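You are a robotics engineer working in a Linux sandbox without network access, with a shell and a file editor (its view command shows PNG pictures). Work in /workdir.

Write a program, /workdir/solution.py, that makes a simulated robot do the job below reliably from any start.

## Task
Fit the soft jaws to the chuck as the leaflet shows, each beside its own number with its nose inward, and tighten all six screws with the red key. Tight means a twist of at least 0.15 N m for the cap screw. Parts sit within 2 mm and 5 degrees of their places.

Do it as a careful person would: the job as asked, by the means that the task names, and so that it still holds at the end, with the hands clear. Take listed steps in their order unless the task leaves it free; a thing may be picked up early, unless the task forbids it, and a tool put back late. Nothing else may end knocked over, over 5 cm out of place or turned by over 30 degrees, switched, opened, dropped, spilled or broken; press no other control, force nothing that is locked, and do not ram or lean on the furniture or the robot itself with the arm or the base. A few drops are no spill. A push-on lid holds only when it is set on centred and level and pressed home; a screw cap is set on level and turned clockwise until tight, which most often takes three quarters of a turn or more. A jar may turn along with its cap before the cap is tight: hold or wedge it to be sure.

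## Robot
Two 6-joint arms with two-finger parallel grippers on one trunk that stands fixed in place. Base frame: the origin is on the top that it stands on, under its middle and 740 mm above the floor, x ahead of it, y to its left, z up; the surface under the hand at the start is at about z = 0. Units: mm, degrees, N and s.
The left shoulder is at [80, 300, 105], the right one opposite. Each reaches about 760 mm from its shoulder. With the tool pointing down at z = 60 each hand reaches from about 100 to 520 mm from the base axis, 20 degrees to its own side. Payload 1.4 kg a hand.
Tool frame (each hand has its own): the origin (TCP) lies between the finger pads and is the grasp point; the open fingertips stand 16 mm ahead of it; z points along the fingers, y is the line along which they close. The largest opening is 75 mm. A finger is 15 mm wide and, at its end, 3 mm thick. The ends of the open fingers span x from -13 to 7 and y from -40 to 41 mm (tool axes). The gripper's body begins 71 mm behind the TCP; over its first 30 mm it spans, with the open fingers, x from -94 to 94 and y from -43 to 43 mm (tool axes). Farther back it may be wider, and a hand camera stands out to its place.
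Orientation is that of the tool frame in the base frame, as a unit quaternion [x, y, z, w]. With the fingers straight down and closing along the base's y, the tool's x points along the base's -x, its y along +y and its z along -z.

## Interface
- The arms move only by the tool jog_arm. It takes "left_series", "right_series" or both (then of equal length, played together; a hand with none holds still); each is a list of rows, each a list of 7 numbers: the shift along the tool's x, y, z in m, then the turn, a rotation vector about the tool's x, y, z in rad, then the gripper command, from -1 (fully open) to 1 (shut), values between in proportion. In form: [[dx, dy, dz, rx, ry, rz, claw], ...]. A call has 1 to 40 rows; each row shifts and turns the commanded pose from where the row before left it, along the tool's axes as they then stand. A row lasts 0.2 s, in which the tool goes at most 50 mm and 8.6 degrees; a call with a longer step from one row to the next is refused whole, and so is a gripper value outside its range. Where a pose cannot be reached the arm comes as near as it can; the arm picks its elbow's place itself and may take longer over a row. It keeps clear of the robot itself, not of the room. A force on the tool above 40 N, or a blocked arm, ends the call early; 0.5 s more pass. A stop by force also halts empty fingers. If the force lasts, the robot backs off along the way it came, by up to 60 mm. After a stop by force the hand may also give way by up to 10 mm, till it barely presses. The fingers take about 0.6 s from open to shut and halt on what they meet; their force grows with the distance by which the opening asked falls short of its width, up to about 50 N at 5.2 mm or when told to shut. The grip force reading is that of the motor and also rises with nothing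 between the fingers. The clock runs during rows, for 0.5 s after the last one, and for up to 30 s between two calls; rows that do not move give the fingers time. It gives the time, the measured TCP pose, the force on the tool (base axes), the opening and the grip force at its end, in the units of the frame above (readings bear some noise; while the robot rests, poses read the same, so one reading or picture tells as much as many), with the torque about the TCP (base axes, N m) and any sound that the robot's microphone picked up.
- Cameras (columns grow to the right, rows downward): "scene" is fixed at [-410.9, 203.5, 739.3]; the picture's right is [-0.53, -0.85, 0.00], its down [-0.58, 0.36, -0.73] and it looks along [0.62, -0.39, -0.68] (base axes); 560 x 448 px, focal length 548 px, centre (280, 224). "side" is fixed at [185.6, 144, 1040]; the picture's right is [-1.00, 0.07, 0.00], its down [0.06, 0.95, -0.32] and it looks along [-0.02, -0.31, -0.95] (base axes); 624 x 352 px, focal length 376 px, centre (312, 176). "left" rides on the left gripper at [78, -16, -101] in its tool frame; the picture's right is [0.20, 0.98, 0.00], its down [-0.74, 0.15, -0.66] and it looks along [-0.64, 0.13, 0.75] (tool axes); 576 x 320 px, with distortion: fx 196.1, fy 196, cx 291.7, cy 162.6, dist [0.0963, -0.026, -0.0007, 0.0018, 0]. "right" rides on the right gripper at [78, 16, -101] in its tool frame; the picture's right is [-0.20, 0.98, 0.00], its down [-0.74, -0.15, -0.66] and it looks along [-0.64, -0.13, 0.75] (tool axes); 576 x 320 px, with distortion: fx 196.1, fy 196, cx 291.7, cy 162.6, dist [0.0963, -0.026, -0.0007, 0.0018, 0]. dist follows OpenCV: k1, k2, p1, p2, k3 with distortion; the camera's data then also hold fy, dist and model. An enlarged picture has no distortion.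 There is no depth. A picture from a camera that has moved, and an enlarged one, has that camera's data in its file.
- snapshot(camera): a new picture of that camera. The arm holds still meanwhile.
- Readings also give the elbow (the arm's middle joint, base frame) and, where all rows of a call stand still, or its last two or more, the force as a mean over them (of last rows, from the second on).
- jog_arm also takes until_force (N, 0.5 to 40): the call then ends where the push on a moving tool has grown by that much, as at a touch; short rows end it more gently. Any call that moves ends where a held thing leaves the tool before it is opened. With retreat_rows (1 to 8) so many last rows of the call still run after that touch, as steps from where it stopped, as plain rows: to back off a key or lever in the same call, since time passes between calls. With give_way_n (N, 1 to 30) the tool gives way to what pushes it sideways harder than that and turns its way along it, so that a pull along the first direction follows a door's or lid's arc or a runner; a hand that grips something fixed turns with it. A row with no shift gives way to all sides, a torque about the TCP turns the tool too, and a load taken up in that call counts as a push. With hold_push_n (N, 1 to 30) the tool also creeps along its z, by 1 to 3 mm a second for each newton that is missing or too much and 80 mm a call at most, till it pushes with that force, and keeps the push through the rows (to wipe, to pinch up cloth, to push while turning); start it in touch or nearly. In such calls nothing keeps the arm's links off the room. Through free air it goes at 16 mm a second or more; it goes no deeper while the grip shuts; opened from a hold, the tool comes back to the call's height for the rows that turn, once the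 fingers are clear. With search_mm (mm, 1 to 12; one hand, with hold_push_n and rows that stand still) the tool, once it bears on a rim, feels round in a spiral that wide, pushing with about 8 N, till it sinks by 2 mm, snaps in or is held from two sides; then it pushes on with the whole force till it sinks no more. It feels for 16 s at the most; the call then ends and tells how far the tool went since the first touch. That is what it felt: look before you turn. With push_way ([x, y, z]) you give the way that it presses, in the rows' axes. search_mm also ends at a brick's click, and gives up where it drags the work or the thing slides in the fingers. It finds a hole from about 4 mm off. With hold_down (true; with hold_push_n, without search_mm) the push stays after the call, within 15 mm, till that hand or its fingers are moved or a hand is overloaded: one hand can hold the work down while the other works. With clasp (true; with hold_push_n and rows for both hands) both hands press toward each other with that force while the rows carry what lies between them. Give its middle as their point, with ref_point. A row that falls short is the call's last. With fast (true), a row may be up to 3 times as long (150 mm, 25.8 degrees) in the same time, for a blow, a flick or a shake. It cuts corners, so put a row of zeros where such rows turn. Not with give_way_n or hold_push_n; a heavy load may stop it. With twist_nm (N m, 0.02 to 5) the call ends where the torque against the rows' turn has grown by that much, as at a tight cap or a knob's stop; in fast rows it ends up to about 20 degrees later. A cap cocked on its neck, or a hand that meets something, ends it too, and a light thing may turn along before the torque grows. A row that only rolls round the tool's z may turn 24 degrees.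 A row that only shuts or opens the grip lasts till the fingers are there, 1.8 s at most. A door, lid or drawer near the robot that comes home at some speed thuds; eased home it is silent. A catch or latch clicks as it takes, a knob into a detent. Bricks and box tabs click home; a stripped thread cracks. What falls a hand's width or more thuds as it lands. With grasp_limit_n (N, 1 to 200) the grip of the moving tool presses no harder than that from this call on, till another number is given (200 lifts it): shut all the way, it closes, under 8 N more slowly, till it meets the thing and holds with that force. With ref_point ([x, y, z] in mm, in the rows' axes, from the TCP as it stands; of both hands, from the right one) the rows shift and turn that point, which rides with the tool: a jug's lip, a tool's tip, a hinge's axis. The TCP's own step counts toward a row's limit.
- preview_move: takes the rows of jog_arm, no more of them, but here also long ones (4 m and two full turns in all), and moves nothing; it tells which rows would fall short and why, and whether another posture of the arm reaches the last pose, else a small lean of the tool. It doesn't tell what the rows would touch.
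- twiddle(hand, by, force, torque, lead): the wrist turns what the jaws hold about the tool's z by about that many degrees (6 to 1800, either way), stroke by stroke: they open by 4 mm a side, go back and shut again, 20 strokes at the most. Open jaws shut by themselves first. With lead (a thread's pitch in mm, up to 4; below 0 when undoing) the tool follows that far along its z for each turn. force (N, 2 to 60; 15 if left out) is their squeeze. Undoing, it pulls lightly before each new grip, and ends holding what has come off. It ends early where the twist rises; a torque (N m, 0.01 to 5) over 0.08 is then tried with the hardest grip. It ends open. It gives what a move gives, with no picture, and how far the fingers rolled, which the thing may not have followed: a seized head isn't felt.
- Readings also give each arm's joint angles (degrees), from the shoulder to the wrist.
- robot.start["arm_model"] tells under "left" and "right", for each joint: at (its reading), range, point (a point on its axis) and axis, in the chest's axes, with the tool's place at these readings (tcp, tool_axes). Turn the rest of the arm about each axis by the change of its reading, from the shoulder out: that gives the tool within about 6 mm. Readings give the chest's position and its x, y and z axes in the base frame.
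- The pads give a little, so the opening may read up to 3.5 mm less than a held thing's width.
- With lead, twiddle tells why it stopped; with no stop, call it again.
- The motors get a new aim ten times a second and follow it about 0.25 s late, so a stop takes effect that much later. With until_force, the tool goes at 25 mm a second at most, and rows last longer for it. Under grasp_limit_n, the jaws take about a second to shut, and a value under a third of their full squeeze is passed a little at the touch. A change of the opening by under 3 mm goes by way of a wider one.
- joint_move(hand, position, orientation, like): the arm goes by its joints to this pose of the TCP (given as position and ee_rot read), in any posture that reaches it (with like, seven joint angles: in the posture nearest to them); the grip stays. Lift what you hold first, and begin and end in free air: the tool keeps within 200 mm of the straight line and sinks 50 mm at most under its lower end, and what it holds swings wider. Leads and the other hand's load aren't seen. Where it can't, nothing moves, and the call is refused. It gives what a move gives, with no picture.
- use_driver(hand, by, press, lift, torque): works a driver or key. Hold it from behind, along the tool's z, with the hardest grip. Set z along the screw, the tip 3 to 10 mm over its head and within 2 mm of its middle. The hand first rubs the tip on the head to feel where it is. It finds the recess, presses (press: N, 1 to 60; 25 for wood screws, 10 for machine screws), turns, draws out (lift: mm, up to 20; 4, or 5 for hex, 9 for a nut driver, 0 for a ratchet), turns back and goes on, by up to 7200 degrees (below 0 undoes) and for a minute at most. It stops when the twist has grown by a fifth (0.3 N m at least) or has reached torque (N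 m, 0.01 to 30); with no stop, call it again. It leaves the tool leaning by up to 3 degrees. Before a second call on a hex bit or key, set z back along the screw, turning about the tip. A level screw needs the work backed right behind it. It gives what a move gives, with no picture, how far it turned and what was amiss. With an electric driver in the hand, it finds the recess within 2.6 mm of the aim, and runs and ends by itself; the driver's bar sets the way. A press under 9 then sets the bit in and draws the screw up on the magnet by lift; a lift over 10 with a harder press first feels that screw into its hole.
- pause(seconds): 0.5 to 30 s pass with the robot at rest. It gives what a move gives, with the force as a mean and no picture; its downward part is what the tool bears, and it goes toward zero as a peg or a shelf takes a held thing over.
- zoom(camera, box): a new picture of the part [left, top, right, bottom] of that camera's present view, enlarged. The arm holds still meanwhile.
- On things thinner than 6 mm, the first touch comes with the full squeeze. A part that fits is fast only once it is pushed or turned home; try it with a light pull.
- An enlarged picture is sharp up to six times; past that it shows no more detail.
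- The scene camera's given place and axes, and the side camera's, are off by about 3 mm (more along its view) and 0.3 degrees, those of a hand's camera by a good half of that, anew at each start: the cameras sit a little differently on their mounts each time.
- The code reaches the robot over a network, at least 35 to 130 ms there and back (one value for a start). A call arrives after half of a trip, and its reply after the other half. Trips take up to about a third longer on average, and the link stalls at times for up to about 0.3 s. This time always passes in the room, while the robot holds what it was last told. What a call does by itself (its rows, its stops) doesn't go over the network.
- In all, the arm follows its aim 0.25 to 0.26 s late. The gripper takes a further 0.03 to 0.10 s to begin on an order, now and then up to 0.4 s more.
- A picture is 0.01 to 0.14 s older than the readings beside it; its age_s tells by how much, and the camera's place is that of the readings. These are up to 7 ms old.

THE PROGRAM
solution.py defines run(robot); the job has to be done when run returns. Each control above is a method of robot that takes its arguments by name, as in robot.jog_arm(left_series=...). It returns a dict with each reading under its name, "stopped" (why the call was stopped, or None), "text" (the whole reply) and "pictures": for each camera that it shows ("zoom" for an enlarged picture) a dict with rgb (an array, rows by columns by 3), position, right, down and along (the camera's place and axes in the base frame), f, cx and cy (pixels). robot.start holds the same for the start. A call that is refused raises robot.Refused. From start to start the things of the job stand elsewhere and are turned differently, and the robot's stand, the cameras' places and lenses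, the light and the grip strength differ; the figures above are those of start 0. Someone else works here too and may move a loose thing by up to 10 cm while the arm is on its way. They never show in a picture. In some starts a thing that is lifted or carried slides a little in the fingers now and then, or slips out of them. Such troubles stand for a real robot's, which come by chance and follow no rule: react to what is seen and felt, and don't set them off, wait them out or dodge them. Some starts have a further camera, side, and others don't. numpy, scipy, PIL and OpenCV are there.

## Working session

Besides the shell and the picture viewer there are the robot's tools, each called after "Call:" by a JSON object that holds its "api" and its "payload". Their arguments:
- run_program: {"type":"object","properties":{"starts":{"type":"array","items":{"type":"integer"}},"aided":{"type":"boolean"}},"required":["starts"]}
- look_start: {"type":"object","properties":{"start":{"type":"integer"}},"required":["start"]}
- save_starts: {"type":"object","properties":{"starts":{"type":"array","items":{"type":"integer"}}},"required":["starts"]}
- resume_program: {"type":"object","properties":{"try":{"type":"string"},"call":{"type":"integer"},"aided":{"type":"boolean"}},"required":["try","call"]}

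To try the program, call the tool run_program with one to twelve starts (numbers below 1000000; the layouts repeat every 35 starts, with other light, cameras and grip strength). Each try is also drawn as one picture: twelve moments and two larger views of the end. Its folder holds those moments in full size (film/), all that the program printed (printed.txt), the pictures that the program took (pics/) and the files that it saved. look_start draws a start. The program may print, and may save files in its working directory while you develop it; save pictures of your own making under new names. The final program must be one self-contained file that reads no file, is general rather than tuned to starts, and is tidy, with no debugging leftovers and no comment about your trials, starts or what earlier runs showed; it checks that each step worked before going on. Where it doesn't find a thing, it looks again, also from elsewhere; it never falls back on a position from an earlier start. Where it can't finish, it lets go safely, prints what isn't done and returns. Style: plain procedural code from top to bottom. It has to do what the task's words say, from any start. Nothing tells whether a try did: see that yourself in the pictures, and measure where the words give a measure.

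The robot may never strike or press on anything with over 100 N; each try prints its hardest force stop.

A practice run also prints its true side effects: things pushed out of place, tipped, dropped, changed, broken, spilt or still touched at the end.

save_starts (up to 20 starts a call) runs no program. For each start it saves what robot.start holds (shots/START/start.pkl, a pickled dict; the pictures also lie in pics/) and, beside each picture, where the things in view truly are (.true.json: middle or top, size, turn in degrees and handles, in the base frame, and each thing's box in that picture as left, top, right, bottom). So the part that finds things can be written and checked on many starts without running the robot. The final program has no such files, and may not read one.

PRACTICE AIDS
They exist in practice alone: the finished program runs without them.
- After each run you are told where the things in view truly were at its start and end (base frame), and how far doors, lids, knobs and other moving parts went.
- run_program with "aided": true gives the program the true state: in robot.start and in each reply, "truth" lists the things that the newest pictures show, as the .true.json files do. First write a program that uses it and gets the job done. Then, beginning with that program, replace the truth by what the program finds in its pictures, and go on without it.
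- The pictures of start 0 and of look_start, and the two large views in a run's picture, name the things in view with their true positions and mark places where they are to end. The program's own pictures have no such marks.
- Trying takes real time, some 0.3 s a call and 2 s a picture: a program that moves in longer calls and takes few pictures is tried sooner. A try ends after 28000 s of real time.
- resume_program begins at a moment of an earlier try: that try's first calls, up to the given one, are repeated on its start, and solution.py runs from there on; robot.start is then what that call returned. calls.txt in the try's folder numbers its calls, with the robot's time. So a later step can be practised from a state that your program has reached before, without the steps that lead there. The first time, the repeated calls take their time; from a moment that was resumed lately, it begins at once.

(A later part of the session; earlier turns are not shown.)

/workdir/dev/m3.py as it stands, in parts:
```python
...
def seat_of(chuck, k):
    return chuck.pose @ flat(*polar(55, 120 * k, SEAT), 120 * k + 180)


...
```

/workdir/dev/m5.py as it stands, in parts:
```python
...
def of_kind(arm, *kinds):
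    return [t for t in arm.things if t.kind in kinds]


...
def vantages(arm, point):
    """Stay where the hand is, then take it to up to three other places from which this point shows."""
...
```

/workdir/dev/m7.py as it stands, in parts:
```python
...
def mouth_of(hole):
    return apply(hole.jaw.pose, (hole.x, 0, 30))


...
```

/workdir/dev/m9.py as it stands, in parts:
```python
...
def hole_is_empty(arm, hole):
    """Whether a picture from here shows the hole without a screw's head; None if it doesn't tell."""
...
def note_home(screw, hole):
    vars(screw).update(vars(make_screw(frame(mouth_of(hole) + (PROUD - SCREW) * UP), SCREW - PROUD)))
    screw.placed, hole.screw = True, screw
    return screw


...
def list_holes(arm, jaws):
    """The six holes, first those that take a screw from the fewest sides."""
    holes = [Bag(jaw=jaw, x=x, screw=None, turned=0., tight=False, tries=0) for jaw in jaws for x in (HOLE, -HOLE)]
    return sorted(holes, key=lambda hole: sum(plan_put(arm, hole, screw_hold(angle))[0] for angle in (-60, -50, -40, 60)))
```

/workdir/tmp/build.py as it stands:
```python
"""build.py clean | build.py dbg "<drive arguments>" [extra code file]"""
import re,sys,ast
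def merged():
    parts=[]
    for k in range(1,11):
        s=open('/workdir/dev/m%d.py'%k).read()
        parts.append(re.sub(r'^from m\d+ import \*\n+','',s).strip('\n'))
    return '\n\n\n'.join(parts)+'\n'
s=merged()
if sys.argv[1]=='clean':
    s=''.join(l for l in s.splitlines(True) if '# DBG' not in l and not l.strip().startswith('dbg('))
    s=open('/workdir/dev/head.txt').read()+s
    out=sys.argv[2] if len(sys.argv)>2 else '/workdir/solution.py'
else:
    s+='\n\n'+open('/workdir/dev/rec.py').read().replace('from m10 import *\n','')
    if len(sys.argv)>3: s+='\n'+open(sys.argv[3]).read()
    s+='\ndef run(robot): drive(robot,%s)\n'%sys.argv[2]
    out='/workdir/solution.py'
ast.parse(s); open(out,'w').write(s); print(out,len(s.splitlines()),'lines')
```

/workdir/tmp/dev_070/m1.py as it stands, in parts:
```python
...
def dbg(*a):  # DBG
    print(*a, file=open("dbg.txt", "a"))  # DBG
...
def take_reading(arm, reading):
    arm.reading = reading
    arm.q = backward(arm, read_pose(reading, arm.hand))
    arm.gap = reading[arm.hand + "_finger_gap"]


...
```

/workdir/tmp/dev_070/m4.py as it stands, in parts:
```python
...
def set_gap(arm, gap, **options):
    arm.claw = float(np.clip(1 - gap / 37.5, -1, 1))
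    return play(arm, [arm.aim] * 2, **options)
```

```bash
cd /workdir/tmp; cat > x23.py <<'E'
def upend_test(A,job):
    for a in (A,A.other):
        take_reading(a,a.robot.start); a.aim=a.q.copy(); a.way=np.zeros(6); a.claw=float(np.clip(1-a.gap/37.5,-1,1))
    A.things[:]=[t for t in A.things if t.kind!='screw']
    for jaw in of_kind(A,'jaw'): jaw.pose,jaw.placed=seat_of(job.chuck,jaw.number),True
    job.holes=list_holes(A,of_kind(A,'jaw'))
    eye=np.array([0,0,0.])
    set_gap(A,44)
    for hole in job.holes:
        for k,_ in enumerate(vantages(A,mouth_of(hole))):
            v=hole_is_empty(A,hole)
            if v is not None: break
        dbg('TEST hole',hole.jaw.number,hole.x,v)
        if v is False: A.things.append(note_home(Bag(),hole))
def all_in(A,job): return job.holes and all(h.screw for h in job.holes)
E
python build.py dbg "resume='071_start101/s0',prep=upend_test,steps=7,most_bad=4,until=all_in" x23.py
```

```text
/workdir/solution.py 2589 lines
```

Call:
{"api": "resume_program", "payload": {"try": "070_start101", "call": 592}}

```text
start 101: the program ran to its end; ended at 806 s after 37 calls; force stops 0; side effects: none; picture: runs/072_start101/film.png
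truly, at the start (base frame, mm): soft jaw middle [87.0, -102.0, 15.0], turned -16.0 degrees; soft jaw middle [205.0, -37.0, 15.0], turned 28.0 degrees; soft jaw middle [291.0, 88.0, 15.0], turned 90.0 degrees; cap screw middle [435.0, -238.0, 18.0], turned -76.0 degrees; cap screw middle [484.0, -322.0, 24.0], turned 45.0 degrees; cap screw middle [440.0, -396.0, 18.0], turned 141.0 degrees; cap screw middle [524.0, -145.0, 18.0], turned 52.0 degrees; cap screw middle [556.0, -266.0, 18.0], turned -177.0 degrees; cap screw middle [594.0, -403.0, 18.0], turned 94.0 degrees; g clamp middle [233.0, 488.0, 13.0], turned -60.0 degrees; t-handle hex key middle [651.0, -368.0, 65.0], turned -45.0 degrees; chuck leaflet middle [554.0, 83.0, 133.0], turned -37.0 degrees
truly, at the end (base frame, mm): soft jaw middle [382.0, -112.0, 77.0], turned 45.0 degrees; soft jaw middle [305.0, -133.0, 77.0], turned 165.0 degrees; soft jaw middle [362.0, -190.0, 77.0], turned -75.0 degrees; cap screw middle [380.0, -115.0, 81.0], turned -45.0 degrees; cap screw middle [613.0, -118.0, 5.0], turned 112.0 degrees; cap screw middle [398.0, -97.0, 81.0], turned -153.0 degrees; cap screw middle [284.0, -127.0, 81.0], turned 107.0 degrees; t-handle hex key middle [651.0, -368.0, 65.0], turned -45.0 degrees; g clamp middle [233.0, 488.0, 13.0], turned -60.0 degrees; chuck leaflet middle [554.0, 83.0, 133.0], turned -36.0 degrees
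Trying again: the screw slipped from the fingers
Traceback (most recent call last):
  File "solution.py", line 2464, in attempt
    going, job.failures = next_step(arm, job), 0
                          ~~~~~~~~~^^^^^^^^^^
  File "solution.py", line 2445, in next_step
    set_a_screw(arm, job.chuck, empty[::-1] if job.failures % 4 > 1 else empty)
    ~~~~~~~~~~~^^^^^^^^^^^^^^^^^^^^^^^^^^^^^^^^^^^^^^^^^^^^^^^^^^^^^^^^^^^^^^^^
  File "solution.py", line 2375, in set_a_screw
    lay_screw(arm)
    ~~~~~~~~~^^^^^
  File "solution.py", line 2329, in lay_screw
    travel(arm, shifted(T, 40 * UP))
    ~~~~~~^^^^^^^^^^^^^^^^^^^^^^^^^^
  File "solution.py", line 905, in travel
    if not play(arm, eased(arm.aim, route(arm, goal), 9 if arm.held else 12)):
           ~~~~^^^^^^^^^^^^^^^^^^^^^^^^^^^^^^^^^^^^^^^^^^^^^^^^^^^^^^^^^^^^^^
  File "solution.py", line 247, in play
    lose(arm, thing, "slipped from the fingers")
    ~~~~^^^^^^^^^^^^^^^^^^^^^^^^^^^^^^^^^^^^^^^^
  File "solution.py", line 213, in lose
    raise Trouble("the %s %s" % (thing.kind, why))
<run_path>.Trouble: the screw slipped from the fingers

During handling of the above exception, another exception occurred:

Traceback (most recent call last):
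  File "solution.py", line 2563, in drive
    going=attempt(A,job); bad+=job.failures>0
  File "solution.py", line 2468, in attempt
    job.failures, job.mishaps = job.failures + 1, job.mishaps + 1
                                                  ^^^^^^^^^^^
AttributeError: 'types.SimpleNamespace' object has no attribute 'mishaps'
```

```bash
cd /workdir/runs/072_start101; cut -c1-210 dbg.txt | tail -50; ls
```

```text
   in hole 0.0 0 [-0. -0.  0. -0. -0. -0.] 0.0 0 [-13.    0.    2.8] 9.0
   in hole 0.83 109 [-0.12 -2.66  0.32 -0.56  0.27  0.39] 1.0 20 [-12.98   0.62   1.55] 0.14409691
TEST hole 0 -13.0 False
   in hole 0.75 64 [-0.58 -3.14 -0.09 -0.84  0.39  0.05] 0.95 19 [13.05  0.46  1.69] 0.12508185
TEST hole 0 13.0 False
   in hole 0.0 0 [-0.  0.  0.  0. -0.  0.] 0.0 0 [-13.    0.    2.8] 9.0
   in hole 0.88 131 [-0.51  1.36  0.18  0.09 -0.15 -0.3 ] 0.85 17 [-13.22   0.52   1.94] 0.016353546
TEST hole 2 -13.0 False
   in hole 0.91 105 [-0.48  1.34  0.17  0.05 -0.19 -0.33] 0.7 14 [12.29 -0.15  1.77] 0.017689772
TEST hole 2 13.0 False
   in hole 0.91 126 [-0.91 -0.01 -0.29  0.58 -0.25 -0.91] 0.95 19 [-12.53  -0.13   1.69] 0.10663051
TEST hole 1 -13.0 False
   in hole 0.89 87 [-1.03  0.24 -0.4   0.85 -0.05 -0.55] 0.25 5 [13.5  -0.52  1.67] 1.1639085
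TEST hole 1 13.0 True
lookout right [ 369.11 -323.45  195.  ] -82 spot_screws 89.2 of 176.6
screw? [ 217.96 -159.54   20.  ] share 0.23 n 13 dark 1.02 tilt 0 sunk 0 [ 220.62 -173.24   17.55] any
screw? [ 217.96 -159.54   20.  ] share 0.48 n 26 dark 1.06 tilt 78 sunk 0 [ 213.96 -158.55    7.02] any
screw? [ 217.96 -159.54   20.  ] share 0.38 n 21 dark 1.07 tilt 83 sunk 0 [ 217.04 -163.96   11.65] any
screw? [ 335.41 -279.8    20.  ] share 0.31 n 15 dark 0.91 tilt 0 sunk 0 [ 340.8  -289.89   23.58] 
screw? [ 335.41 -279.8    20.  ] share 0.31 n 15 dark 1.27 tilt 180 sunk 0 [ 335.61 -284.93   17.34] 
screw? [ 335.41 -279.8    20.  ] share 0.35 n 17 dark 1.10 tilt 1 sunk 0 [ 336.91 -283.74   17.68] any
screw? [ 335.41 -279.8    20.  ] share 0.43 n 26 dark 1.60 tilt 82 sunk 0 [ 346.59 -274.74   11.9 ] any
screw? [ 335.41 -279.8    20.  ] share 0.38 n 23 dark 1.62 tilt 83 sunk 0 [ 347.2  -272.37    5.86] any
screw? [460.13 -52.57  20.  ] share 0.50 n 29 dark 0.33 tilt 1 sunk 0 [465.31 -37.99  18.96] 
screw? [460.13 -52.57  20.  ] share 0.76 n 38 dark 0.34 tilt 84 sunk 0 [471.18 -24.46   5.45] 
screw? [460.13 -52.57  20.  ] share 0.46 n 26 dark 0.39 tilt 84 sunk 0 [471.8  -23.4    5.53] 
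screw? [460.13 -52.57  20.  ] share 0.71 n 41 dark 0.34 tilt 179 sunk 0 [466.97 -34.04  16.76] 
pick [477.97  -8.44   3.62] [ 24.08  39.07  78.99  43.25 -37.21 -68.06] angle -50 30.0
   views [3] 3
screw? [471.18 -24.46   5.45] share 0.49 n 22 dark 0.10 tilt 1 sunk 0 [467.35 -28.59  16.67] 
screw? [471.18 -24.46   5.45] share 0.15 n 8 dark 1.06 tilt 84 sunk 0 [474.98 -10.89   5.54] 
screw? [471.18 -24.46   5.45] share 0.33 n 17 dark 0.18 tilt 86 sunk 0 [467.73 -16.46   5.44] 
screw? [471.18 -24.46   5.45] share 0.80 n 36 dark 0.10 tilt 180 sunk 0 [467.52 -26.56  17.4 ] 
pick [467.62 -26.65  34.9 ] [ 39.64  24.33 102.84   9.34  21.49  22.61] angle -45 23.0
   views [3 3 3 3 3 3 3 2 3] 3
screw? [467.52 -26.56  17.4 ] share 0.35 n 21 dark 0.19 tilt 0 sunk 0 [467.54 -25.03  17.15] 
screw? [467.52 -26.56  17.4 ] share 0.83 n 50 dark 0.39 tilt 180 sunk 0 [470.7  -27.57  17.01] 
at grasp [-2.3   0.05 -0.71  0.15 -0.27  0.23]
grasp screw 4.7 59.1
in hand 0.78 25 [-0.25  0.62  0.04  0.52 -0.46  0.  ] gap 4.7
lay screw 4.1 105.0 [ 348.76 -408.82   25.41]
  [call 115] SOUND ['heard: thud']
STOP stopped in row 19 (right hand): the held thing left the tool; the commanded pose is now the measured one 0.0 [ -3.18  11.69  86.57  26.3  -31.64  23.09]
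TROUBLE the screw slipped from the fingers
calls.txt
dbg.txt
film
film.png
log.pkl
pics
printed.txt
solution.py
trace.txt
```

```bash
cd /workdir/tmp; python build.py dbg "prep=key_test,steps=9,most_bad=4" x22.py
```

```text
/workdir/solution.py 2596 lines
```

Call:
{"api": "run_program", "payload": {"starts": [116,96,87,101,65,67,79,86], "aided": true}}

```text
start 116: the program ran to its end; ended at 235 s after 197 calls; force stops 0; side effects: none; picture: runs/073_start116/film.png
truly, at the start (base frame, mm): soft jaw middle [92.0, 101.0, 15.0], turned 137.0 degrees; soft jaw middle [-73.0, 142.0, 15.0], turned -127.0 degrees; soft jaw middle [106.0, -39.0, 15.0], turned 31.0 degrees; cap screw middle [267.0, -266.0, 18.0], turned 113.0 degrees; cap screw middle [333.0, -386.0, 18.0], turned 1.0 degrees; cap screw middle [382.0, -219.0, 24.0], turned 45.0 degrees; cap screw middle [414.0, -251.0, 24.0], turned 45.0 degrees; cap screw middle [445.0, -283.0, 24.0], turned 45.0 degrees; t-handle hex key middle [544.0, -332.0, 65.0], turned -45.0 degrees; chuck leaflet middle [431.0, 55.0, 133.0], turned -41.0 degrees; g clamp middle [127.0, 523.0, 13.0], turned -60.0 degrees
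truly, at the end (base frame, mm): soft jaw middle [92.0, 101.0, 15.0], turned 137.0 degrees; soft jaw middle [-73.0, 142.0, 15.0], turned -127.0 degrees; soft jaw middle [106.0, -39.0, 15.0], turned 31.0 degrees; cap screw middle [267.0, -266.0, 18.0], turned 113.0 degrees; cap screw middle [333.0, -386.0, 18.0], turned 1.0 degrees; cap screw middle [382.0, -219.0, 24.0], turned 45.0 degrees; cap screw middle [414.0, -251.0, 24.0], turned 45.0 degrees; cap screw middle [445.0, -283.0, 24.0], turned 45.0 degrees; g clamp middle [127.0, 523.0, 13.0], turned -60.0 degrees; t-handle hex key middle [637.0, -428.0, 9.0], turned -154.0 degrees; duct tape middle [-191.0, 856.0, 24.0], turned -45.0 degrees; chuck leaflet middle [431.0, 55.0, 133.0], turned -41.0 degrees
Trying again: the key was dropped for the test
Trying again: the key isn't where it was seen
Trying again: the key isn't where it was seen
Trying again: the key isn't where it was seen
Not done: 3 jaws aren't fitted, 6 screws aren't in and 6 aren't tight.

start 96: the program ran to its end; ended at 287 s after 197 calls; force stops 0; side effects: none; picture: runs/073_start96/film.png
truly, at the start (base frame, mm): soft jaw middle [139.0, 32.0, 15.0], turned 162.0 degrees; soft jaw middle [204.0, 153.0, 15.0], turned 56.0 degrees; soft jaw middle [244.0, 87.0, 15.0], turned 44.0 degrees; cap screw middle [302.0, -265.0, 18.0], turned 174.0 degrees; cap screw middle [414.0, -251.0, 24.0], turned 45.0 degrees; cap screw middle [394.0, -390.0, 18.0], turned 145.0 degrees; cap screw middle [417.0, -184.0, 24.0], turned 45.0 degrees; cap screw middle [479.0, -192.0, 18.0], turned 88.0 degrees; cap screw middle [564.0, -221.0, 18.0], turned 172.0 degrees; t-handle hex key middle [580.0, -297.0, 65.0],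 turned -45.0 degrees; g clamp middle [163.0, 559.0, 13.0], turned -60.0 degrees; chuck leaflet middle [519.0, 123.0, 133.0], turned -50.0 degrees
truly, at the end (base frame, mm): soft jaw middle [139.0, 32.0, 15.0], turned 162.0 degrees; soft jaw middle [204.0, 153.0, 15.0], turned 56.0 degrees; soft jaw middle [244.0, 87.0, 15.0], turned 44.0 degrees; cap screw middle [302.0, -265.0, 18.0], turned 174.0 degrees; cap screw middle [414.0, -251.0, 24.0], turned 45.0 degrees; cap screw middle [394.0, -390.0, 18.0], turned 145.0 degrees; cap screw middle [417.0, -184.0, 24.0], turned 45.0 degrees; cap screw middle [479.0, -192.0, 18.0], turned 88.0 degrees; cap screw middle [564.0, -221.0, 18.0], turned 172.0 degrees; g clamp middle [163.0, 559.0, 13.0], turned -60.0 degrees
Trying again: the key was dropped for the test
Not done: 3 jaws aren't fitted, 6 screws aren't in and 6 aren't tight.

start 87: the program ran to its end; ended at 197 s after 188 calls; force stops 0; side effects: none; picture: runs/073_start87/film.png
truly, at the start (base frame, mm): soft jaw middle [207.0, -78.0, 15.0], turned 132.0 degrees; soft jaw middle [285.0, 86.0, 15.0], turned 147.0 degrees; soft jaw middle [307.0, -42.0, 15.0], turned 17.0 degrees; cap screw middle [303.0, -419.0, 18.0], turned -73.0 degrees; cap screw middle [514.0, -472.0, 18.0], turned -63.0 degrees; cap screw middle [559.0, -515.0, 18.0], turned 93.0 degrees; cap screw middle [454.0, -311.0, 24.0], turned 154.0 degrees; cap screw middle [578.0, -369.0, 18.0], turned -98.0 degrees; cap screw middle [591.0, -460.0, 18.0], turned -67.0 degrees; g clamp middle [269.0, 382.0, 13.0], turned -60.0 degrees; chuck leaflet middle [597.0, -40.0, 133.0], turned -52.0 degrees
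truly, at the end (base frame, mm): soft jaw middle [207.0, -78.0, 15.0], turned 132.0 degrees; soft jaw middle [285.0, 86.0, 15.0], turned 147.0 degrees; soft jaw middle [307.0, -42.0, 15.0], turned 17.0 degrees; cap screw middle [303.0, -419.0, 18.0], turned -73.0 degrees; cap screw middle [514.0, -472.0, 18.0], turned -63.0 degrees; cap screw middle [559.0, -515.0, 18.0], turned 93.0 degrees; cap screw middle [454.0, -311.0, 24.0], turned 154.0 degrees; cap screw middle [578.0, -369.0, 18.0], turned -98.0 degrees; cap screw middle [591.0, -460.0, 18.0], turned -67.0 degrees; chuck leaflet middle [597.0, -40.0, 133.0], turned -52.0 degrees; g clamp middle [269.0, 382.0, 13.0], turned -60.0 degrees; t-handle hex key middle [725.0, -349.0, 9.0], turned -4.0 degrees
Trying again: the key was dropped for the test
Trying again: the fallen key is out of reach
Trying again: the fallen key is out of reach
Trying again: the fallen key is out of reach
Trying again: the fallen key is out of reach
Not done: 3 jaws aren't fitted, 6 screws aren't in and 6 aren't tight.

start 101: the program ran to its end; ended at 287 s after 182 calls; force stops 0; side effects: ch key is still touched; picture: runs/073_start101/film.png
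truly, at the start (base frame, mm): soft jaw middle [87.0, -102.0, 15.0], turned -16.0 degrees; soft jaw middle [205.0, -37.0, 15.0], turned 28.0 degrees; soft jaw middle [291.0, 88.0, 15.0], turned 90.0 degrees; cap screw middle [435.0, -238.0, 18.0], turned -76.0 degrees; cap screw middle [484.0, -322.0, 24.0], turned 45.0 degrees; cap screw middle [440.0, -396.0, 18.0], turned 141.0 degrees; cap screw middle [524.0, -145.0, 18.0], turned 52.0 degrees; cap screw middle [556.0, -266.0, 18.0], turned -177.0 degrees; cap screw middle [594.0, -403.0, 18.0], turned 94.0 degrees; g clamp middle [233.0, 488.0, 13.0], turned -60.0 degrees; t-handle hex key middle [651.0, -368.0, 65.0], turned -45.0 degrees; chuck leaflet middle [554.0, 83.0, 133.0], turned -37.0 degrees
truly, at the end (base frame, mm): soft jaw middle [87.0, -102.0, 15.0], turned -16.0 degrees; soft jaw middle [205.0, -37.0, 15.0], turned 28.0 degrees; soft jaw middle [291.0, 88.0, 15.0], turned 90.0 degrees; cap screw middle [484.0, -322.0, 24.0], turned 45.0 degrees; cap screw middle [440.0, -396.0, 18.0], turned 141.0 degrees; cap screw middle [524.0, -145.0, 18.0], turned 52.0 degrees; cap screw middle [594.0, -403.0, 18.0], turned 94.0 degrees; t-handle hex key middle [649.0, -368.0, 104.0], turned -70.0 degrees; g clamp middle [233.0, 488.0, 13.0], turned -60.0 degrees; wooden mallet middle [948.0, -212.0, 30.0], turned -39.0 degrees; chuck leaflet middle [554.0, 84.0, 133.0], turned -36.0 degrees
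Trying again: the key was dropped for the test
Trying again: the key doesn't stand in its holder
Trying again: the key can't be brought there
Trying again: the key can't be brought there
Trying again: the key can't be brought there
Not done: 3 jaws aren't fitted, 6 screws aren't in and 6 aren't tight.

start 65: the program ran to its end; ended at 509 s after 288 calls; force stops 0; side effects: ch key is still touched; picture: runs/073_start65/film.png
truly, at the start (base frame, mm): soft jaw middle [182.0, -7.0, 15.0], turned 31.0 degrees; soft jaw middle [207.0, 108.0, 15.0], turned 134.0 degrees; soft jaw middle [200.0, -92.0, 15.0], turned 89.0 degrees; cap screw middle [312.0, -309.0, 18.0], turned 41.0 degrees; cap screw middle [484.0, -322.0, 24.0], turned 45.0 degrees; cap screw middle [373.0, -387.0, 18.0], turned -13.0 degrees; cap screw middle [462.0, -203.0, 18.0], turned -84.0 degrees; cap screw middle [520.0, -286.0, 24.0], turned 45.0 degrees; cap screw middle [552.0, -318.0, 24.0], turned 45.0 degrees; g clamp middle [233.0, 488.0, 13.0], turned -60.0 degrees; t-handle hex key middle [651.0, -368.0, 65.0], turned -45.0 degrees; chuck leaflet middle [472.0, 124.0, 133.0], turned -50.0 degrees
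truly, at the end (base frame, mm): soft jaw middle [182.0, -7.0, 15.0], turned 31.0 degrees; soft jaw middle [207.0, 108.0, 15.0], turned 134.0 degrees; soft jaw middle [200.0, -92.0, 15.0], turned 89.0 degrees; cap screw middle [312.0, -309.0, 18.0], turned 41.0 degrees; cap screw middle [484.0, -322.0, 24.0], turned 45.0 degrees; cap screw middle [373.0, -387.0, 18.0], turned -13.0 degrees; cap screw middle [462.0, -203.0, 18.0], turned -84.0 degrees; cap screw middle [520.0, -286.0, 24.0], turned 45.0 degrees; cap screw middle [552.0, -318.0, 24.0], turned 45.0 degrees; t-handle hex key middle [649.0, -358.0, 119.0], turned 134.0 degrees; g clamp middle [233.0, 488.0, 13.0], turned -60.0 degrees; wooden mallet middle [948.0, -212.0, 30.0], turned -39.0 degrees
Trying again: the key was dropped for the test
Trying again: the key doesn't find its holder
Trying again: the key doesn't find its holder
Trying again: the key doesn't find its holder
Trying again: the key doesn't find its holder
Not done: 3 jaws aren't fitted, 6 screws aren't in and 6 aren't tight.

start 67: the program ran to its end; ended at 119 s after 102 calls; force stops 0; side effects: none; picture: runs/073_start67/film.png
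truly, at the start (base frame, mm): soft jaw middle [121.0, -67.0, 15.0], turned -102.0 degrees; soft jaw middle [110.0, 108.0, 15.0], turned -58.0 degrees; soft jaw middle [305.0, 27.0, 15.0], turned -38.0 degrees; cap screw middle [506.0, -180.0, 18.0], turned 57.0 degrees; cap screw middle [466.0, -345.0, 18.0], turned 28.0 degrees; cap screw middle [576.0, -382.0, 18.0], turned -23.0 degrees; cap screw middle [585.0, -230.0, 18.0], turned -99.0 degrees; cap screw middle [520.0, -286.0, 24.0], turned 45.0 degrees; cap screw middle [575.0, -295.0, 18.0], turned -178.0 degrees; chuck leaflet middle [512.0, 91.0, 133.0], turned -37.0 degrees; t-handle hex key middle [651.0, -368.0, 65.0], turned -45.0 degrees; g clamp middle [233.0, 488.0, 13.0], turned -60.0 degrees
truly, at the end (base frame, mm): soft jaw middle [121.0, -67.0, 15.0], turned -102.0 degrees; soft jaw middle [110.0, 108.0, 15.0], turned -58.0 degrees; soft jaw middle [305.0, 27.0, 15.0], turned -38.0 degrees; cap screw middle [506.0, -180.0, 18.0], turned 57.0 degrees; cap screw middle [466.0, -345.0, 18.0], turned 28.0 degrees; cap screw middle [576.0, -382.0, 18.0], turned -23.0 degrees; cap screw middle [585.0, -230.0, 18.0], turned -99.0 degrees; cap screw middle [520.0, -286.0, 24.0], turned 45.0 degrees; cap screw middle [575.0, -295.0, 18.0], turned -178.0 degrees; g clamp middle [233.0, 488.0, 13.0], turned -60.0 degrees; t-handle hex key middle [719.0, -272.0, 9.0], turned -51.0 degrees; chuck leaflet middle [512.0, 91.0, 133.0], turned -37.0 degrees
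Trying again: the key was dropped for the test
Trying again: the fallen key is out of reach
Trying again: the fallen key is out of reach
Trying again: the fallen key is out of reach
Trying again: the fallen key is out of reach
Not done: 3 jaws aren't fitted, 6 screws aren't in and 6 aren't tight.

start 79: the program ran to its end; ended at 360 s after 246 calls; force stops 0; side effects: none; picture: runs/073_start79/film.png
truly, at the start (base frame, mm): soft jaw middle [190.0, 123.0, 15.0], turned 0.0 degrees; soft jaw middle [79.0, 97.0, 15.0], turned 168.0 degrees; soft jaw middle [199.0, -11.0, 15.0], turned -39.0 degrees; cap screw middle [416.0, -294.0, 18.0], turned -75.0 degrees; cap screw middle [292.0, -356.0, 18.0], turned 176.0 degrees; cap screw middle [381.0, -406.0, 18.0], turned -140.0 degrees; cap screw middle [510.0, -181.0, 18.0], turned 10.0 degrees; cap screw middle [554.0, -277.0, 18.0], turned 171.0 degrees; cap screw middle [565.0, -200.0, 18.0], turned 90.0 degrees; g clamp middle [233.0, 488.0, 13.0], turned -60.0 degrees; t-handle hex key middle [651.0, -368.0, 65.0], turned -45.0 degrees; chuck leaflet middle [518.0, 62.0, 133.0], turned -46.0 degrees
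truly, at the end (base frame, mm): soft jaw middle [190.0, 123.0, 15.0], turned 0.0 degrees; soft jaw middle [79.0, 97.0, 15.0], turned 168.0 degrees; soft jaw middle [199.0, -11.0, 15.0], turned -39.0 degrees; cap screw middle [416.0, -294.0, 18.0], turned -75.0 degrees; cap screw middle [292.0, -356.0, 18.0], turned 176.0 degrees; cap screw middle [381.0, -406.0, 18.0], turned -140.0 degrees; cap screw middle [510.0, -181.0, 18.0], turned 10.0 degrees; cap screw middle [554.0, -277.0, 18.0], turned 171.0 degrees; cap screw middle [565.0, -200.0, 18.0], turned 90.0 degrees; g clamp middle [233.0, 488.0, 13.0], turned -60.0 degrees
Trying again: the key was dropped for the test
Trying again: the key isn't where it was seen
Not done: 3 jaws aren't fitted, 6 screws aren't in and 6 aren't tight.

start 86: the program ran to its end; ended at 243 s after 174 calls; force stops 0; side effects: none; picture: runs/073_start86/film.png
truly, at the start (base frame, mm): soft jaw middle [163.0, -64.0, 15.0], turned 111.0 degrees; soft jaw middle [167.0, 99.0, 15.0], turned 2.0 degrees; soft jaw middle [298.0, 8.0, 15.0], turned 56.0 degrees; cap screw middle [291.0, -307.0, 18.0], turned 139.0 degrees; cap screw middle [250.0, -371.0, 18.0], turned -126.0 degrees; cap screw middle [510.0, -482.0, 18.0], turned -144.0 degrees; cap screw middle [453.0, -240.0, 18.0], turned -10.0 degrees; cap screw middle [539.0, -260.0, 18.0], turned 93.0 degrees; cap screw middle [446.0, -430.0, 18.0], turned 51.0 degrees; t-handle hex key middle [651.0, -368.0, 65.0], turned -45.0 degrees; g clamp middle [233.0, 488.0, 13.0], turned -60.0 degrees; chuck leaflet middle [603.0, 44.0, 133.0], turned -60.0 degrees
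truly, at the end (base frame, mm): soft jaw middle [163.0, -64.0, 15.0], turned 111.0 degrees; soft jaw middle [167.0, 99.0, 15.0], turned 2.0 degrees; soft jaw middle [298.0, 8.0, 15.0], turned 56.0 degrees; cap screw middle [291.0, -307.0, 18.0], turned 139.0 degrees; cap screw middle [239.0, -367.0, 5.0], turned -125.0 degrees; cap screw middle [510.0, -482.0, 18.0], turned -144.0 degrees; cap screw middle [453.0, -240.0, 18.0], turned -10.0 degrees; cap screw middle [539.0, -260.0, 18.0], turned 93.0 degrees; cap screw middle [446.0, -430.0, 18.0], turned 51.0 degrees; g clamp middle [233.0, 488.0, 13.0], turned -60.0 degrees
Trying again: the key was dropped for the test
Not done: 3 jaws aren't fitted, 6 screws aren't in and 6 aren't tight.
```

```bash
cd /workdir/runs; for s in 96 79 86 116; do echo "=== $s"; sed -n '/TEST DROP/,$p' 073_start$s/dbg.txt | grep -v "^key?\|^lookout\|feel\|fallen key?" | cut -c1-170 | head -48; done
```

```text
=== 96
TEST DROP [ 454.03 -411.06   66.01]
TROUBLE the key was dropped for the test
== step 1 call 101 at 148 s cpu 13 sim 120
== step 2 call 107 at 158 s cpu 16 sim 122
key view 0.72 118 [ 550.51 -616.01    1.31] [ 635.55 -668.61    2.43]
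key view 1.0 89 [ 553.55 -614.98   -6.49] [ 641.17 -663.09   -3.68]
key view 0.45 55 [ 548.01 -610.48    2.7 ] [ 636.52 -656.61    8.84]
key view 0.55 73 [ 551.39 -612.8    11.84] [ 640.93 -657.     17.22]
key views [ 547.97 -609.98    8.  ] [ 635.86 -657.67    9.26]
key lift [-9 -9 -9 -9 -9 -9 -9 -9 -9 -9]
key lift [ 1.69 -9.   -9.   -9.   -9.   -9.   -9.   -9.   -9.   -9.  ]
key hover 0.7 87 [ 1.95 -5.73 -1.31 -1.16  0.14  0.07]
grasp key 4.7 53.0
in hand 0.59 87 [-1.92 -6.19 -2.11 -0.56 -0.01  0.16] gap 4.7
key place 1.9565879555832675 [ 555.37 -511.83    9.5 ] -105.0 [-25.82  25.57 103.65   6.13  -7.03 -11.84]
in hand 0.66 94 [-2.13 -5.86  0.45 -3.44  1.33 -0.57] gap 4.7
== step 3 call 132 at 197 s cpu 17 sim 165
== step 4 call 138 at 204 s cpu 20 sim 168
key view 0.81 137 [ 461.69 -488.58    4.15] [ 558.25 -514.54    2.7 ]
key view 0.55 75 [ 460.09 -488.61    4.4 ] [ 556.31 -515.73    1.9 ]
key view 0.63 83 [ 460.13 -487.39    5.96] [ 555.79 -516.49    4.23]
key view 0.79 111 [ 461.57 -489.01    3.83] [ 558.25 -514.55    2.51]
key views [ 461.54 -487.18    8.  ] [ 558.14 -513.01    6.74]
key lift [ 1.34  2.    0.89  1.58 -2.67  1.86  1.66 -9.   -9.   -9.  ]
key hover 0.83 147 [ 0.45 -2.28  0.54  0.6   0.35 -1.36]
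grasp key 19.1 52.8
in hand 0.87 153 [-2.26 -3.88  0.71 -0.03  1.13  0.49] gap 19.1
key place 2.0 [ 567.83 -289.92   10.  ] 135.27533575235782 [-21.25  44.57 104.01 -61.16 -65.7   87.14]
in hand 0.84 147 [ 0.26  0.06  0.05  0.29 -0.19  0.76] gap 19.1
holder 0.93 50 [ 6.94 -2.02 -3.34 -0.5  -0.12 -0.39]
   level [ 0.25  0.09 -3.93]
   deeper -11.325678479663885
key down [1.56 3.39 0.61]
key home 0.8823529411764706 120
== step 5 call 169 at 264 s cpu 22 sim 228
key hover 0.0 40.0 0.9714285714285714 102 [-0.46  1.7  -2.77  1.37  1.43 -0.87] [1.58 0.22 0.55 0.12 0.37 0.16]
grasp key 17.2 52.6
      key 0.88 70 [-3.94  1.55  0.31  0.13  1.75 -0.4 ] gap 17.2
   level [ 4.9   1.51 -0.88]
   deeper -11.259450214967124
key down [-1.82  3.56  1.24]
key home 0.9722222222222222 105
== step 6 call 194 at 313 s cpu 23 sim 277
=== 79
TEST DROP [ 530.72 -474.32   63.96]
TROUBLE the key was dropped for the test
== step 1 call 121 at 188 s cpu 22 sim 146
== step 2 call 135 at 214 s cpu 32 sim 158
key view 0.71 118 [ 442.23 -314.66   25.31] [ 382.34 -246.31   67.03]
key view 0.64 105 [ 442.56 -315.59   26.57] [ 382.09 -246.27   65.79]
key view 0.38 61 [ 440.77 -315.01   28.57] [ 379.09 -247.86   69.66]
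key view 0.4 59 [ 443.21 -311.47   22.65] [ 380.11 -245.01   62.66]
key views [ 442.21 -314.34   28.07] [ 380.82 -245.03   65.85]
key lift [-9 -9 -9 -9 -9 -9 -9 -9 -9 -9]
key lift [1.86 1.85 1.87 1.84 1.87 1.87 1.87 1.81 1.87 1.73]
key hover 0.38 46 [-1.94  6.1  -9.85  2.2  -0.71  1.63]
TROUBLE the key isn't where it was seen
== step 3 call 146 at 232 s cpu 34 sim 181
== step 4 call 152 at 242 s cpu 38 sim 184
key view 0.93 155 [ 442.06 -314.29   25.67] [ 372.89 -242.25   30.81]
key view 0.97 122 [ 442.28 -315.53   26.85] [ 373.05 -243.42   29.46]
key view 0.98 131 [ 441.04 -316.65   26.42] [ 372.13 -244.53   33.51]
key view 0.86 124 [ 441.48 -316.21   27.07] [ 372.18 -244.11   27.34]
key views [ 442.09 -315.4    26.43] [ 372.67 -243.43   26.12]
key lift [-9 -9 -9 -9 -9 -9 -9 -9 -9 -9]
key lift [1.95 1.94 1.73 1.9  1.67 1.72 1.66 1.45 0.94 1.33]
key hover 0.88 106 [ 0.38  1.45  3.12  1.88 -0.16  0.32]
grasp key 4.7 57.9
in hand 0.45 74 [-0.06 -2.65 -2.21 -2.31  0.37  0.68] gap 4.7
key place 1.8933434689216564 [ 362.18 -460.07    9.5 ] 75.0 [-26.13  27.    93.79  50.95  -2.74  -8.3 ]
in hand 0.41 67 [-0.05 -2.38 -2.48 -2.23  0.47  0.59] gap 4.7
== step 5 call 174 at 281 s cpu 41 sim 227
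== step 6 call 181 at 296 s cpu 48 sim 230
key view 0.64 110 [ 455.64 -483.55    6.64] [ 359.58 -456.48    0.26]
key view 0.66 88 [ 455.86 -485.9     6.4 ] [ 360.   -457.43    5.59]
key view 0.97 111 [ 455.08 -485.71    7.99] [ 358.49 -459.92   10.11]
key view 0.9 156 [ 455.34 -484.29    6.47] [ 358.82 -458.16    7.42]
key views [ 454.72 -485.15    8.  ] [ 358.59 -457.72    5.46]
key lift [ 1.92  2.    2.    1.62  2.    1.78  1.58  1.12 -9.   -9.  ]
key hover 0.76 134 [0.28 1.66 1.06 1.34 0.38 0.85]
grasp key 18.9 58.5
in hand 0.82 145 [ 0.13 -0.71 -0.19 -0.49 -0.58 -0.88] gap 18.9
key place 2.0 [ 639.15 -378.58   10.  ] 133.47540445362077 [-20.53  40.36 112.12 -64.25 -66.88 -88.72]
in hand 0.76 134 [-0.55  0.74  0.47  1.18  0.58  0.8 ] gap 18.9
holder 0.93 25 [ 4.01 -2.33 -0.35  0.28 -0.06  0.28]
   level [-2.74 -0.48 -3.32]
   deeper -9.799486159731465
key down [-0.77  3.47  1.77]
key home 0.9361702127659575 132
== step 7 call 223 at 379 s cpu 50 sim 314
key hover 0.0 55.0 0.9924242424242424 131 [-5.01  3.73 -0.91 -0.08 -0.03 -1.28] [0.93 0.15 0.2  0.09 0.19 0.1 ]
grasp key 17.1 57.4
=== 86
TEST DROP [ 439.08 -244.4    70.48]
TROUBLE the key was dropped for the test
== step 1 call 91 at 146 s cpu 15 sim 106
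== step 2 call 121 at 211 s cpu 40 sim 139
key view 0.7 120 [ 289.1  -412.      6.37] [ 201.96 -363.29    0.41]
key view 0.7 82 [ 286.9  -412.65    8.64] [ 199.47 -364.38    3.45]
key view 0.94 107 [ 288.23 -411.33    8.6 ] [ 201.   -362.48   10.68]
key view 0.84 103 [ 288.   -410.34    7.54] [ 200.3  -362.29    7.86]
key views [ 287.68 -410.71    8.94] [ 200.87 -361.17    5.87]
key lift [1.92 1.23 2.   1.73 1.33 1.62 2.   2.   1.75 1.7 ]
key hover 0.59 91 [-1.98  2.01  1.09  1.48  1.16 -4.2 ]
grasp key 19.2 60.0
in hand 0.76 132 [ 1.78  0.52 -1.99  0.25 -0.68  4.62] gap 19.2
key place 2.0 [ 647.97 -373.95   10.  ] 134.0797698086375 [-23.96  52.92  87.95 -51.06 -49.21  94.74]
in hand 0.81 140 [-0.11  0.14  0.1   0.42 -0.2  -0.47] gap 19.2
holder 1.0 46 [ 1.09  2.16  0.24 -0.27 -0.31  0.81]
   level [-2.25 -1.01 -2.86]
   deeper -12.207241702639209
key down [2.55 0.28 0.44]
key home 0.9473684210526315 126
== step 3 call 149 at 266 s cpu 42 sim 192
key hover 0.0 55.0 0.9814814814814815 106 [ 0.65  2.03 -0.84  1.37 -0.9   0.34] [1.26 0.19 0.3  0.1  0.24 0.17]
grasp key 17.0 60.0
      key 0.86 65 [ 7.41 -0.33 -0.11 -0.88 -2.19  0.07] gap 17.0
   level [ 5.94  3.48 -0.51]
   deeper -10.926437054037102
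key down [ 1.51 -4.88  0.78]
key home 1.0 112
== step 4 call 173 at 318 s cpu 43 sim 237
=== 116
TEST DROP [ 457.04 -458.1    71.78]
TROUBLE the key was dropped for the test
== step 1 call 140 at 237 s cpu 34 sim 170
== step 2 call 146 at 246 s cpu 37 sim 173
key view 0.89 149 [ 623.39 -381.8     0.18] [ 667.8  -471.4    -0.14]
key view 0.76 71 [ 652.77 -392.53  -32.28] [ 687.76 -484.63  -15.2 ]
key view 0.91 70 [ 637.8  -386.05  -23.57] [ 674.77 -476.91   -4.14]
key view 0.43 63 [ 620.4  -380.48   -0.11] [ 661.51 -470.84   11.95]
key views [ 616.8  -390.75    8.  ] [ 662.8  -479.53    9.12]
key lift [ 2.   1.6 -9.  -9.  -9.  -9.  -9.  -9.  -9.  -9. ]
key hover 0.28 45 [-0.45 -0.09  6.67 -0.95  0.22  3.55]
TROUBLE the key isn't where it was seen
== step 3 call 157 at 259 s cpu 37 sim 190
== step 4 call 163 at 268 s cpu 41 sim 193
key view 0.72 119 [ 625.68 -379.47   -0.18] [ 671.26 -468.24   -6.62]
key view 0.55 73 [ 665.3  -411.44  -36.15] [ 708.37 -501.64  -33.16]
key view 0.73 65 [ 642.04 -393.24  -23.8 ] [ 684.67 -483.43  -16.78]
key view 0.82 119 [ 622.61 -381.12    2.66] [ 667.66 -470.4     1.96]
key views [ 618.04 -385.41    8.  ] [ 662.84 -474.81    8.44]
key lift [ 2.    1.76 -9.   -9.   -9.   -9.   -9.   -9.   -9.   -9.  ]
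key hover 0.47 75 [3.69 2.81 5.14 0.11 0.06 3.12]
TROUBLE the key isn't where it was seen
== step 5 call 174 at 283 s cpu 42 sim 210
== step 6 call 180 at 292 s cpu 46 sim 213
key view 0.87 146 [ 623.37 -382.07    0.99] [ 667.74 -471.69    1.6 ]
key view 0.69 66 [ 653.58 -394.36  -33.65] [ 687.14 -486.9   -16.08]
key view 0.9 80 [ 644.13 -391.52  -29.32] [ 680.39 -482.39   -8.62]
key view 0.4 57 [ 620.44 -381.41    0.88] [ 661.11 -471.8    14.13]
key views [ 618.12 -391.03    8.  ] [ 662.48 -480.63    9.66]
key lift [ 2.    1.67 -9.   -9.   -9.   -9.   -9.   -9.   -9.   -9.  ]
key hover 0.23 33 [ 2.73 -0.98  4.01 -0.73  0.53  2.31]
TROUBLE the key isn't where it was seen
== step 7 call 191 at 305 s cpu 46 sim 230
== step 8 call 197 at 315 s cpu 51 sim 233
```

```bash
cd /workdir/runs; for s in 101 65 87 67; do echo "=== $s"; sed -n '/TEST DROP/,$p' 073_start$s/dbg.txt | grep -v "^key?\|^lookout\|fallen key?" | awk '!/feel/ || (/feel/ && $2%6==0)' | cut -c1-170 | head -44; done
```

```text
=== 101
TEST DROP [ 612.47 -193.98   62.74]
TROUBLE the key was dropped for the test
== step 1 call 90 at 147 s cpu 17 sim 116
== step 2 call 96 at 156 s cpu 21 sim 119
key view 0.89 149 [ 603.98 -140.58    5.09] [ 549.19 -224.22    6.84]
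key view 0.72 101 [ 602.22 -139.23    7.09] [ 549.16 -223.94    4.23]
key view 0.92 123 [ 600.53 -138.48    9.6 ] [ 548.59 -223.89    6.9 ]
key view 0.79 102 [ 604.42 -139.71    8.86] [ 550.8  -224.02   12.94]
key views [ 603.53 -140.86    8.  ] [ 550.47 -225.62    7.38]
key lift [ 2. -9. -9. -9. -9. -9. -9. -9. -9. -9.]
key hover 0.52 81 [ 0.16 -0.41  1.49 -0.26  0.2   4.35]
grasp key 19.1 58.9
in hand 0.73 106 [ 1.31  0.44  0.09  0.26 -0.34 -0.56] gap 19.1
key place 2.0 [ 636.18 -367.61   10.  ] 134.3786013845387 [-15.55  40.44 113.31 -67.64 -10.47  88.3 ]
in hand 0.75 122 [-0.32 -2.02  0.39  0.05 -0.99 -2.98] gap 19.1
holder 0.93 40 [ 2.78 -0.91  0.25 -0.1  -0.32  0.31]
   level [-1.17  0.61 -3.31]
   feel 0 [-0.56  1.32 -0.02]
   feel 6 [-0.84  4.1   0.15]
   deeper -9.727816904783829
key down [1.36 1.32 2.45]
key home 0.45384615384615384 59
TROUBLE the key doesn't stand in its holder
== step 3 call 139 at 237 s cpu 22 sim 200
== step 4 call 142 at 242 s cpu 23 sim 205
key hover 16.0 75.0 0.7637795275590551 97 [ 8.25 11.04  3.09  0.16 -3.26 -1.84] [0.66 0.24 0.07 0.15 0.13 0.2 ]
grasp key 15.8 59.3
      key 0.61 38 [ 8.33 -3.95 -0.82 -0.93 -4.54 -0.49] gap 15.8
SHORT ["right hand out of reach, approached as far as the arm can: row 2 (row 2: the arm can't take that pose from this posture; short by 8.0 mm and 1.0 degrees)"]
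STOP out of reach 15.8 [ 8.13 71.47 20.34 62.23 66.84 57.94]
SHORT ["right hand out of reach, approached as far as the arm can: row 2 (row 2: the arm can't take that pose from this posture; short by 28.0 mm and 1.0 degrees)"]
STOP out of reach 15.8 [ 7.94 65.65 16.6  68.43 66.19 54.46]
   level [ 2.61  0.64 -1.86]
   feel 0 [ 1.35 -3.94  0.85]
TROUBLE the key can't be brought there
== step 5 call 158 at 270 s cpu 23 sim 232
   level [ 3.65  3.23 -0.01]
   feel 0 [ 1.64 -2.29  1.02]
   feel 6 [-0.12 -0.23  1.98]
TROUBLE the key can't be brought there
== step 6 call 174 at 310 s cpu 23 sim 270
SHORT ["right hand out of reach, approached as far as the arm can: row 3 (row 3: the arm can't take that pose from this posture; short by 11.0 mm and 2.0 degrees)"]
STOP out of reach 15.7 [ 8.01 67.07 18.67 65.37 68.26 55.03]
   level [2.62 5.56 0.95]
=== 65
TEST DROP [ 648.75 -473.15   63.05]
TROUBLE the key was dropped for the test
== step 1 call 104 at 156 s cpu 17 sim 123
== step 2 call 110 at 164 s cpu 20 sim 125
key view 0.99 155 [ 593.28 -435.64    2.65] [ 591.3  -434.28  102.62]
key view 0.95 139 [ 588.1  -432.83    7.1 ] [ 588.57 -432.15  107.1 ]
key view 0.99 162 [ 590.01 -433.61    9.34] [ 590.41 -432.45  109.34]
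key view 0.97 137 [ 589.86 -435.54    8.39] [ 588.59 -435.95  108.38]
key views [ 589.02 -435.54    8.  ] [ 589.89 -434.94  107.99]
key lift [-9 -9 -9 -9 -9 -9 -9 -9 -9 -9]
key lift [ 1.68 -9.04  1.73 -9.04  1.73 -9.04  1.73  1.69  1.81  1.73]
key hover 1.0 62 [ 1.13 -1.44  0.39  0.07  0.63 -1.26]
grasp key 4.8 52.7
in hand 0.73 97 [-0.9  -0.36 -0.79 -0.55 -1.31  1.29] gap 4.8
key place 1.8065879555832676 [ 486.29 -485.24   80.21] -105.0 [-6.01 40.22 74.94 54.91 58.09 36.79]
in hand 0.81 105 [-0.48  0.55  0.24  0.26  0.28  0.07] gap 4.8
  [call 132] SOUND ['heard: thud']
== step 3 call 132 at 206 s cpu 21 sim 169
== step 4 call 138 at 215 s cpu 24 sim 172
key view 1.0 171 [ 440.6  -473.81    7.2 ] [ 537.38 -498.97    6.65]
key view 0.95 121 [ 441.11 -474.44    7.45] [ 537.86 -499.71    7.31]
key view 0.73 93 [ 440.45 -475.85    7.77] [ 537.45 -500.16    6.81]
key view 0.92 173 [ 441.34 -472.95    6.31] [ 538.13 -498.      8.17]
key views [ 441.23 -473.32    8.  ] [ 538.   -498.54    8.01]
key lift [ 1.92  2.    2.    1.68  1.58  1.18  1.79  1.77 -9.   -9.  ]
key hover 0.73 129 [-1.18 -0.09  0.03  0.52  0.23  2.81]
grasp key 19.1 53.3
in hand 0.83 147 [ 1.34 -1.38 -0.1  -0.91 -0.22 -1.94] gap 19.1
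key place 1.9969748610806501 [ 633.57 -368.11   10.  ] 134.5004409471374 [-20.48  39.86 112.47 -62.76 -68.04 -92.  ]
in hand 0.8 142 [-0.91  1.18  0.23  0.87  0.57  0.3 ] gap 18.9
holder 0.32 9 [ 3.69  1.68 -0.96 -1.4  -0.17  0.45]
   level [-2.95 -1.21 -2.16]
   feel 0 [ 0.92 -0.64  0.19]
   feel 6 [-0.9  2.3  0.1]
   feel 12 [-3.85 -4.16  0.09]
   feel 18 [ 6.82 -4.79  0.17]
TROUBLE the key doesn't find its holder
== step 5 call 187 at 328 s cpu 27 sim 282
in hand 0.82 145 [-0.03 -0.04 -2.2  -0.16 -0.06 -0.26] gap 18.9
key place 1.999220305813715 [ 633.57 -368.11   10.  ] 134.5004409471374 [-20.48  40.54 112.58 -65.43 -68.01 -89.79]
in hand 0.79 140 [ 0.01 -0.08 -0.04 -0.09 -0.01 -0.15] gap 18.9
holder 0.27 7 [ 5.93  1.2  -0.16  0.91 -0.14  0.46]
   level [-3.22 -0.22 -2.08]
   feel 0 [-0.29  0.18 -0.02]
=== 87
TEST DROP [ 750.84 -297.06   65.13]
TROUBLE the key was dropped for the test
== step 1 call 170 at 267 s cpu 45 sim 181
== step 2 call 176 at 277 s cpu 49 sim 184
key view 0.68 116 [ 725.11 -393.01    6.79] [ 732.38 -293.32    9.88]
key views [ 722.91 -392.39    8.  ] [ 730.18 -292.71   11.13]
key lift [-9 -9 -9 -9 -9 -9 -9 -9 -9 -9]
key lift [-9 -9 -9 -9 -9 -9 -9 -9 -9 -9]
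TROUBLE the fallen key is out of reach
== step 3 call 179 at 280 s cpu 49 sim 191
key view 0.95 164 [ 725.18 -390.8     7.06] [ 732.11 -291.04    6.36]
key views [ 723.52 -390.34    8.  ] [ 730.46 -290.58    7.31]
key lift [-9 -9 -9 -9 -9 -9 -9 -9 -9 -9]
key lift [-9 -9 -9 -9 -9 -9 -9 -9 -9 -9]
TROUBLE the fallen key is out of reach
== step 4 call 182 at 282 s cpu 50 sim 193
key view 0.95 163 [ 725.44 -390.85    7.17] [ 732.23 -291.09    6.46]
key views [ 723.97 -390.44    8.  ] [ 730.81 -290.67    7.27]
key lift [-9 -9 -9 -9 -9 -9 -9 -9 -9 -9]
key lift [-9 -9 -9 -9 -9 -9 -9 -9 -9 -9]
TROUBLE the fallen key is out of reach
== step 5 call 185 at 284 s cpu 50 sim 195
key view 0.94 162 [ 725.37 -391.07    7.36] [ 732.3  -291.32    6.59]
key views [ 724.25 -390.76    8.  ] [ 731.21 -291.      7.22]
key lift [-9 -9 -9 -9 -9 -9 -9 -9 -9 -9]
key lift [-9 -9 -9 -9 -9 -9 -9 -9 -9 -9]
TROUBLE the fallen key is out of reach
== step 6 call 188 at 287 s cpu 50 sim 197
=== 67
TEST DROP [ 667.37 -266.9    70.78]
TROUBLE the key was dropped for the test
== step 1 call 84 at 138 s cpu 15 sim 105
== step 2 call 90 at 150 s cpu 18 sim 108
key view 0.71 115 [ 696.96 -306.06    6.43] [ 775.89 -245.26   -2.18]
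key views [ 694.46 -305.95    8.  ] [ 773.46 -245.25   -0.65]
key lift [-9 -9 -9 -9 -9 -9 -9 -9 -9 -9]
key lift [-9 -9 -9 -9 -9 -9 -9 -9 -9 -9]
TROUBLE the fallen key is out of reach
== step 3 call 93 at 154 s cpu 18 sim 113
key view 0.69 113 [ 695.47 -306.51    7.51] [ 773.77 -245.06   -2.18]
key views [ 694.69 -306.45    8.  ] [ 773.77 -245.85   -0.62]
key lift [-9 -9 -9 -9 -9 -9 -9 -9 -9 -9]
key lift [-9 -9 -9 -9 -9 -9 -9 -9 -9 -9]
TROUBLE the fallen key is out of reach
== step 4 call 96 at 156 s cpu 19 sim 115
key view 0.71 115 [ 694.99 -306.8     8.11] [ 772.92 -244.87   -1.47]
key views [ 695.17 -306.77    8.  ] [ 773.9  -245.75   -0.93]
key lift [-9 -9 -9 -9 -9 -9 -9 -9 -9 -9]
key lift [-9 -9 -9 -9 -9 -9 -9 -9 -9 -9]
TROUBLE the fallen key is out of reach
== step 5 call 99 at 158 s cpu 19 sim 117
key view 0.71 115 [ 695.02 -306.82    8.14] [ 772.89 -244.8    -1.28]
key views [ 695.25 -306.81    8.  ] [ 773.83 -245.6    -0.9 ]
key lift [-9 -9 -9 -9 -9 -9 -9 -9 -9 -9]
key lift [-9 -9 -9 -9 -9 -9 -9 -9 -9 -9]
TROUBLE the fallen key is out of reach
== step 6 call 102 at 160 s cpu 19 sim 119
```

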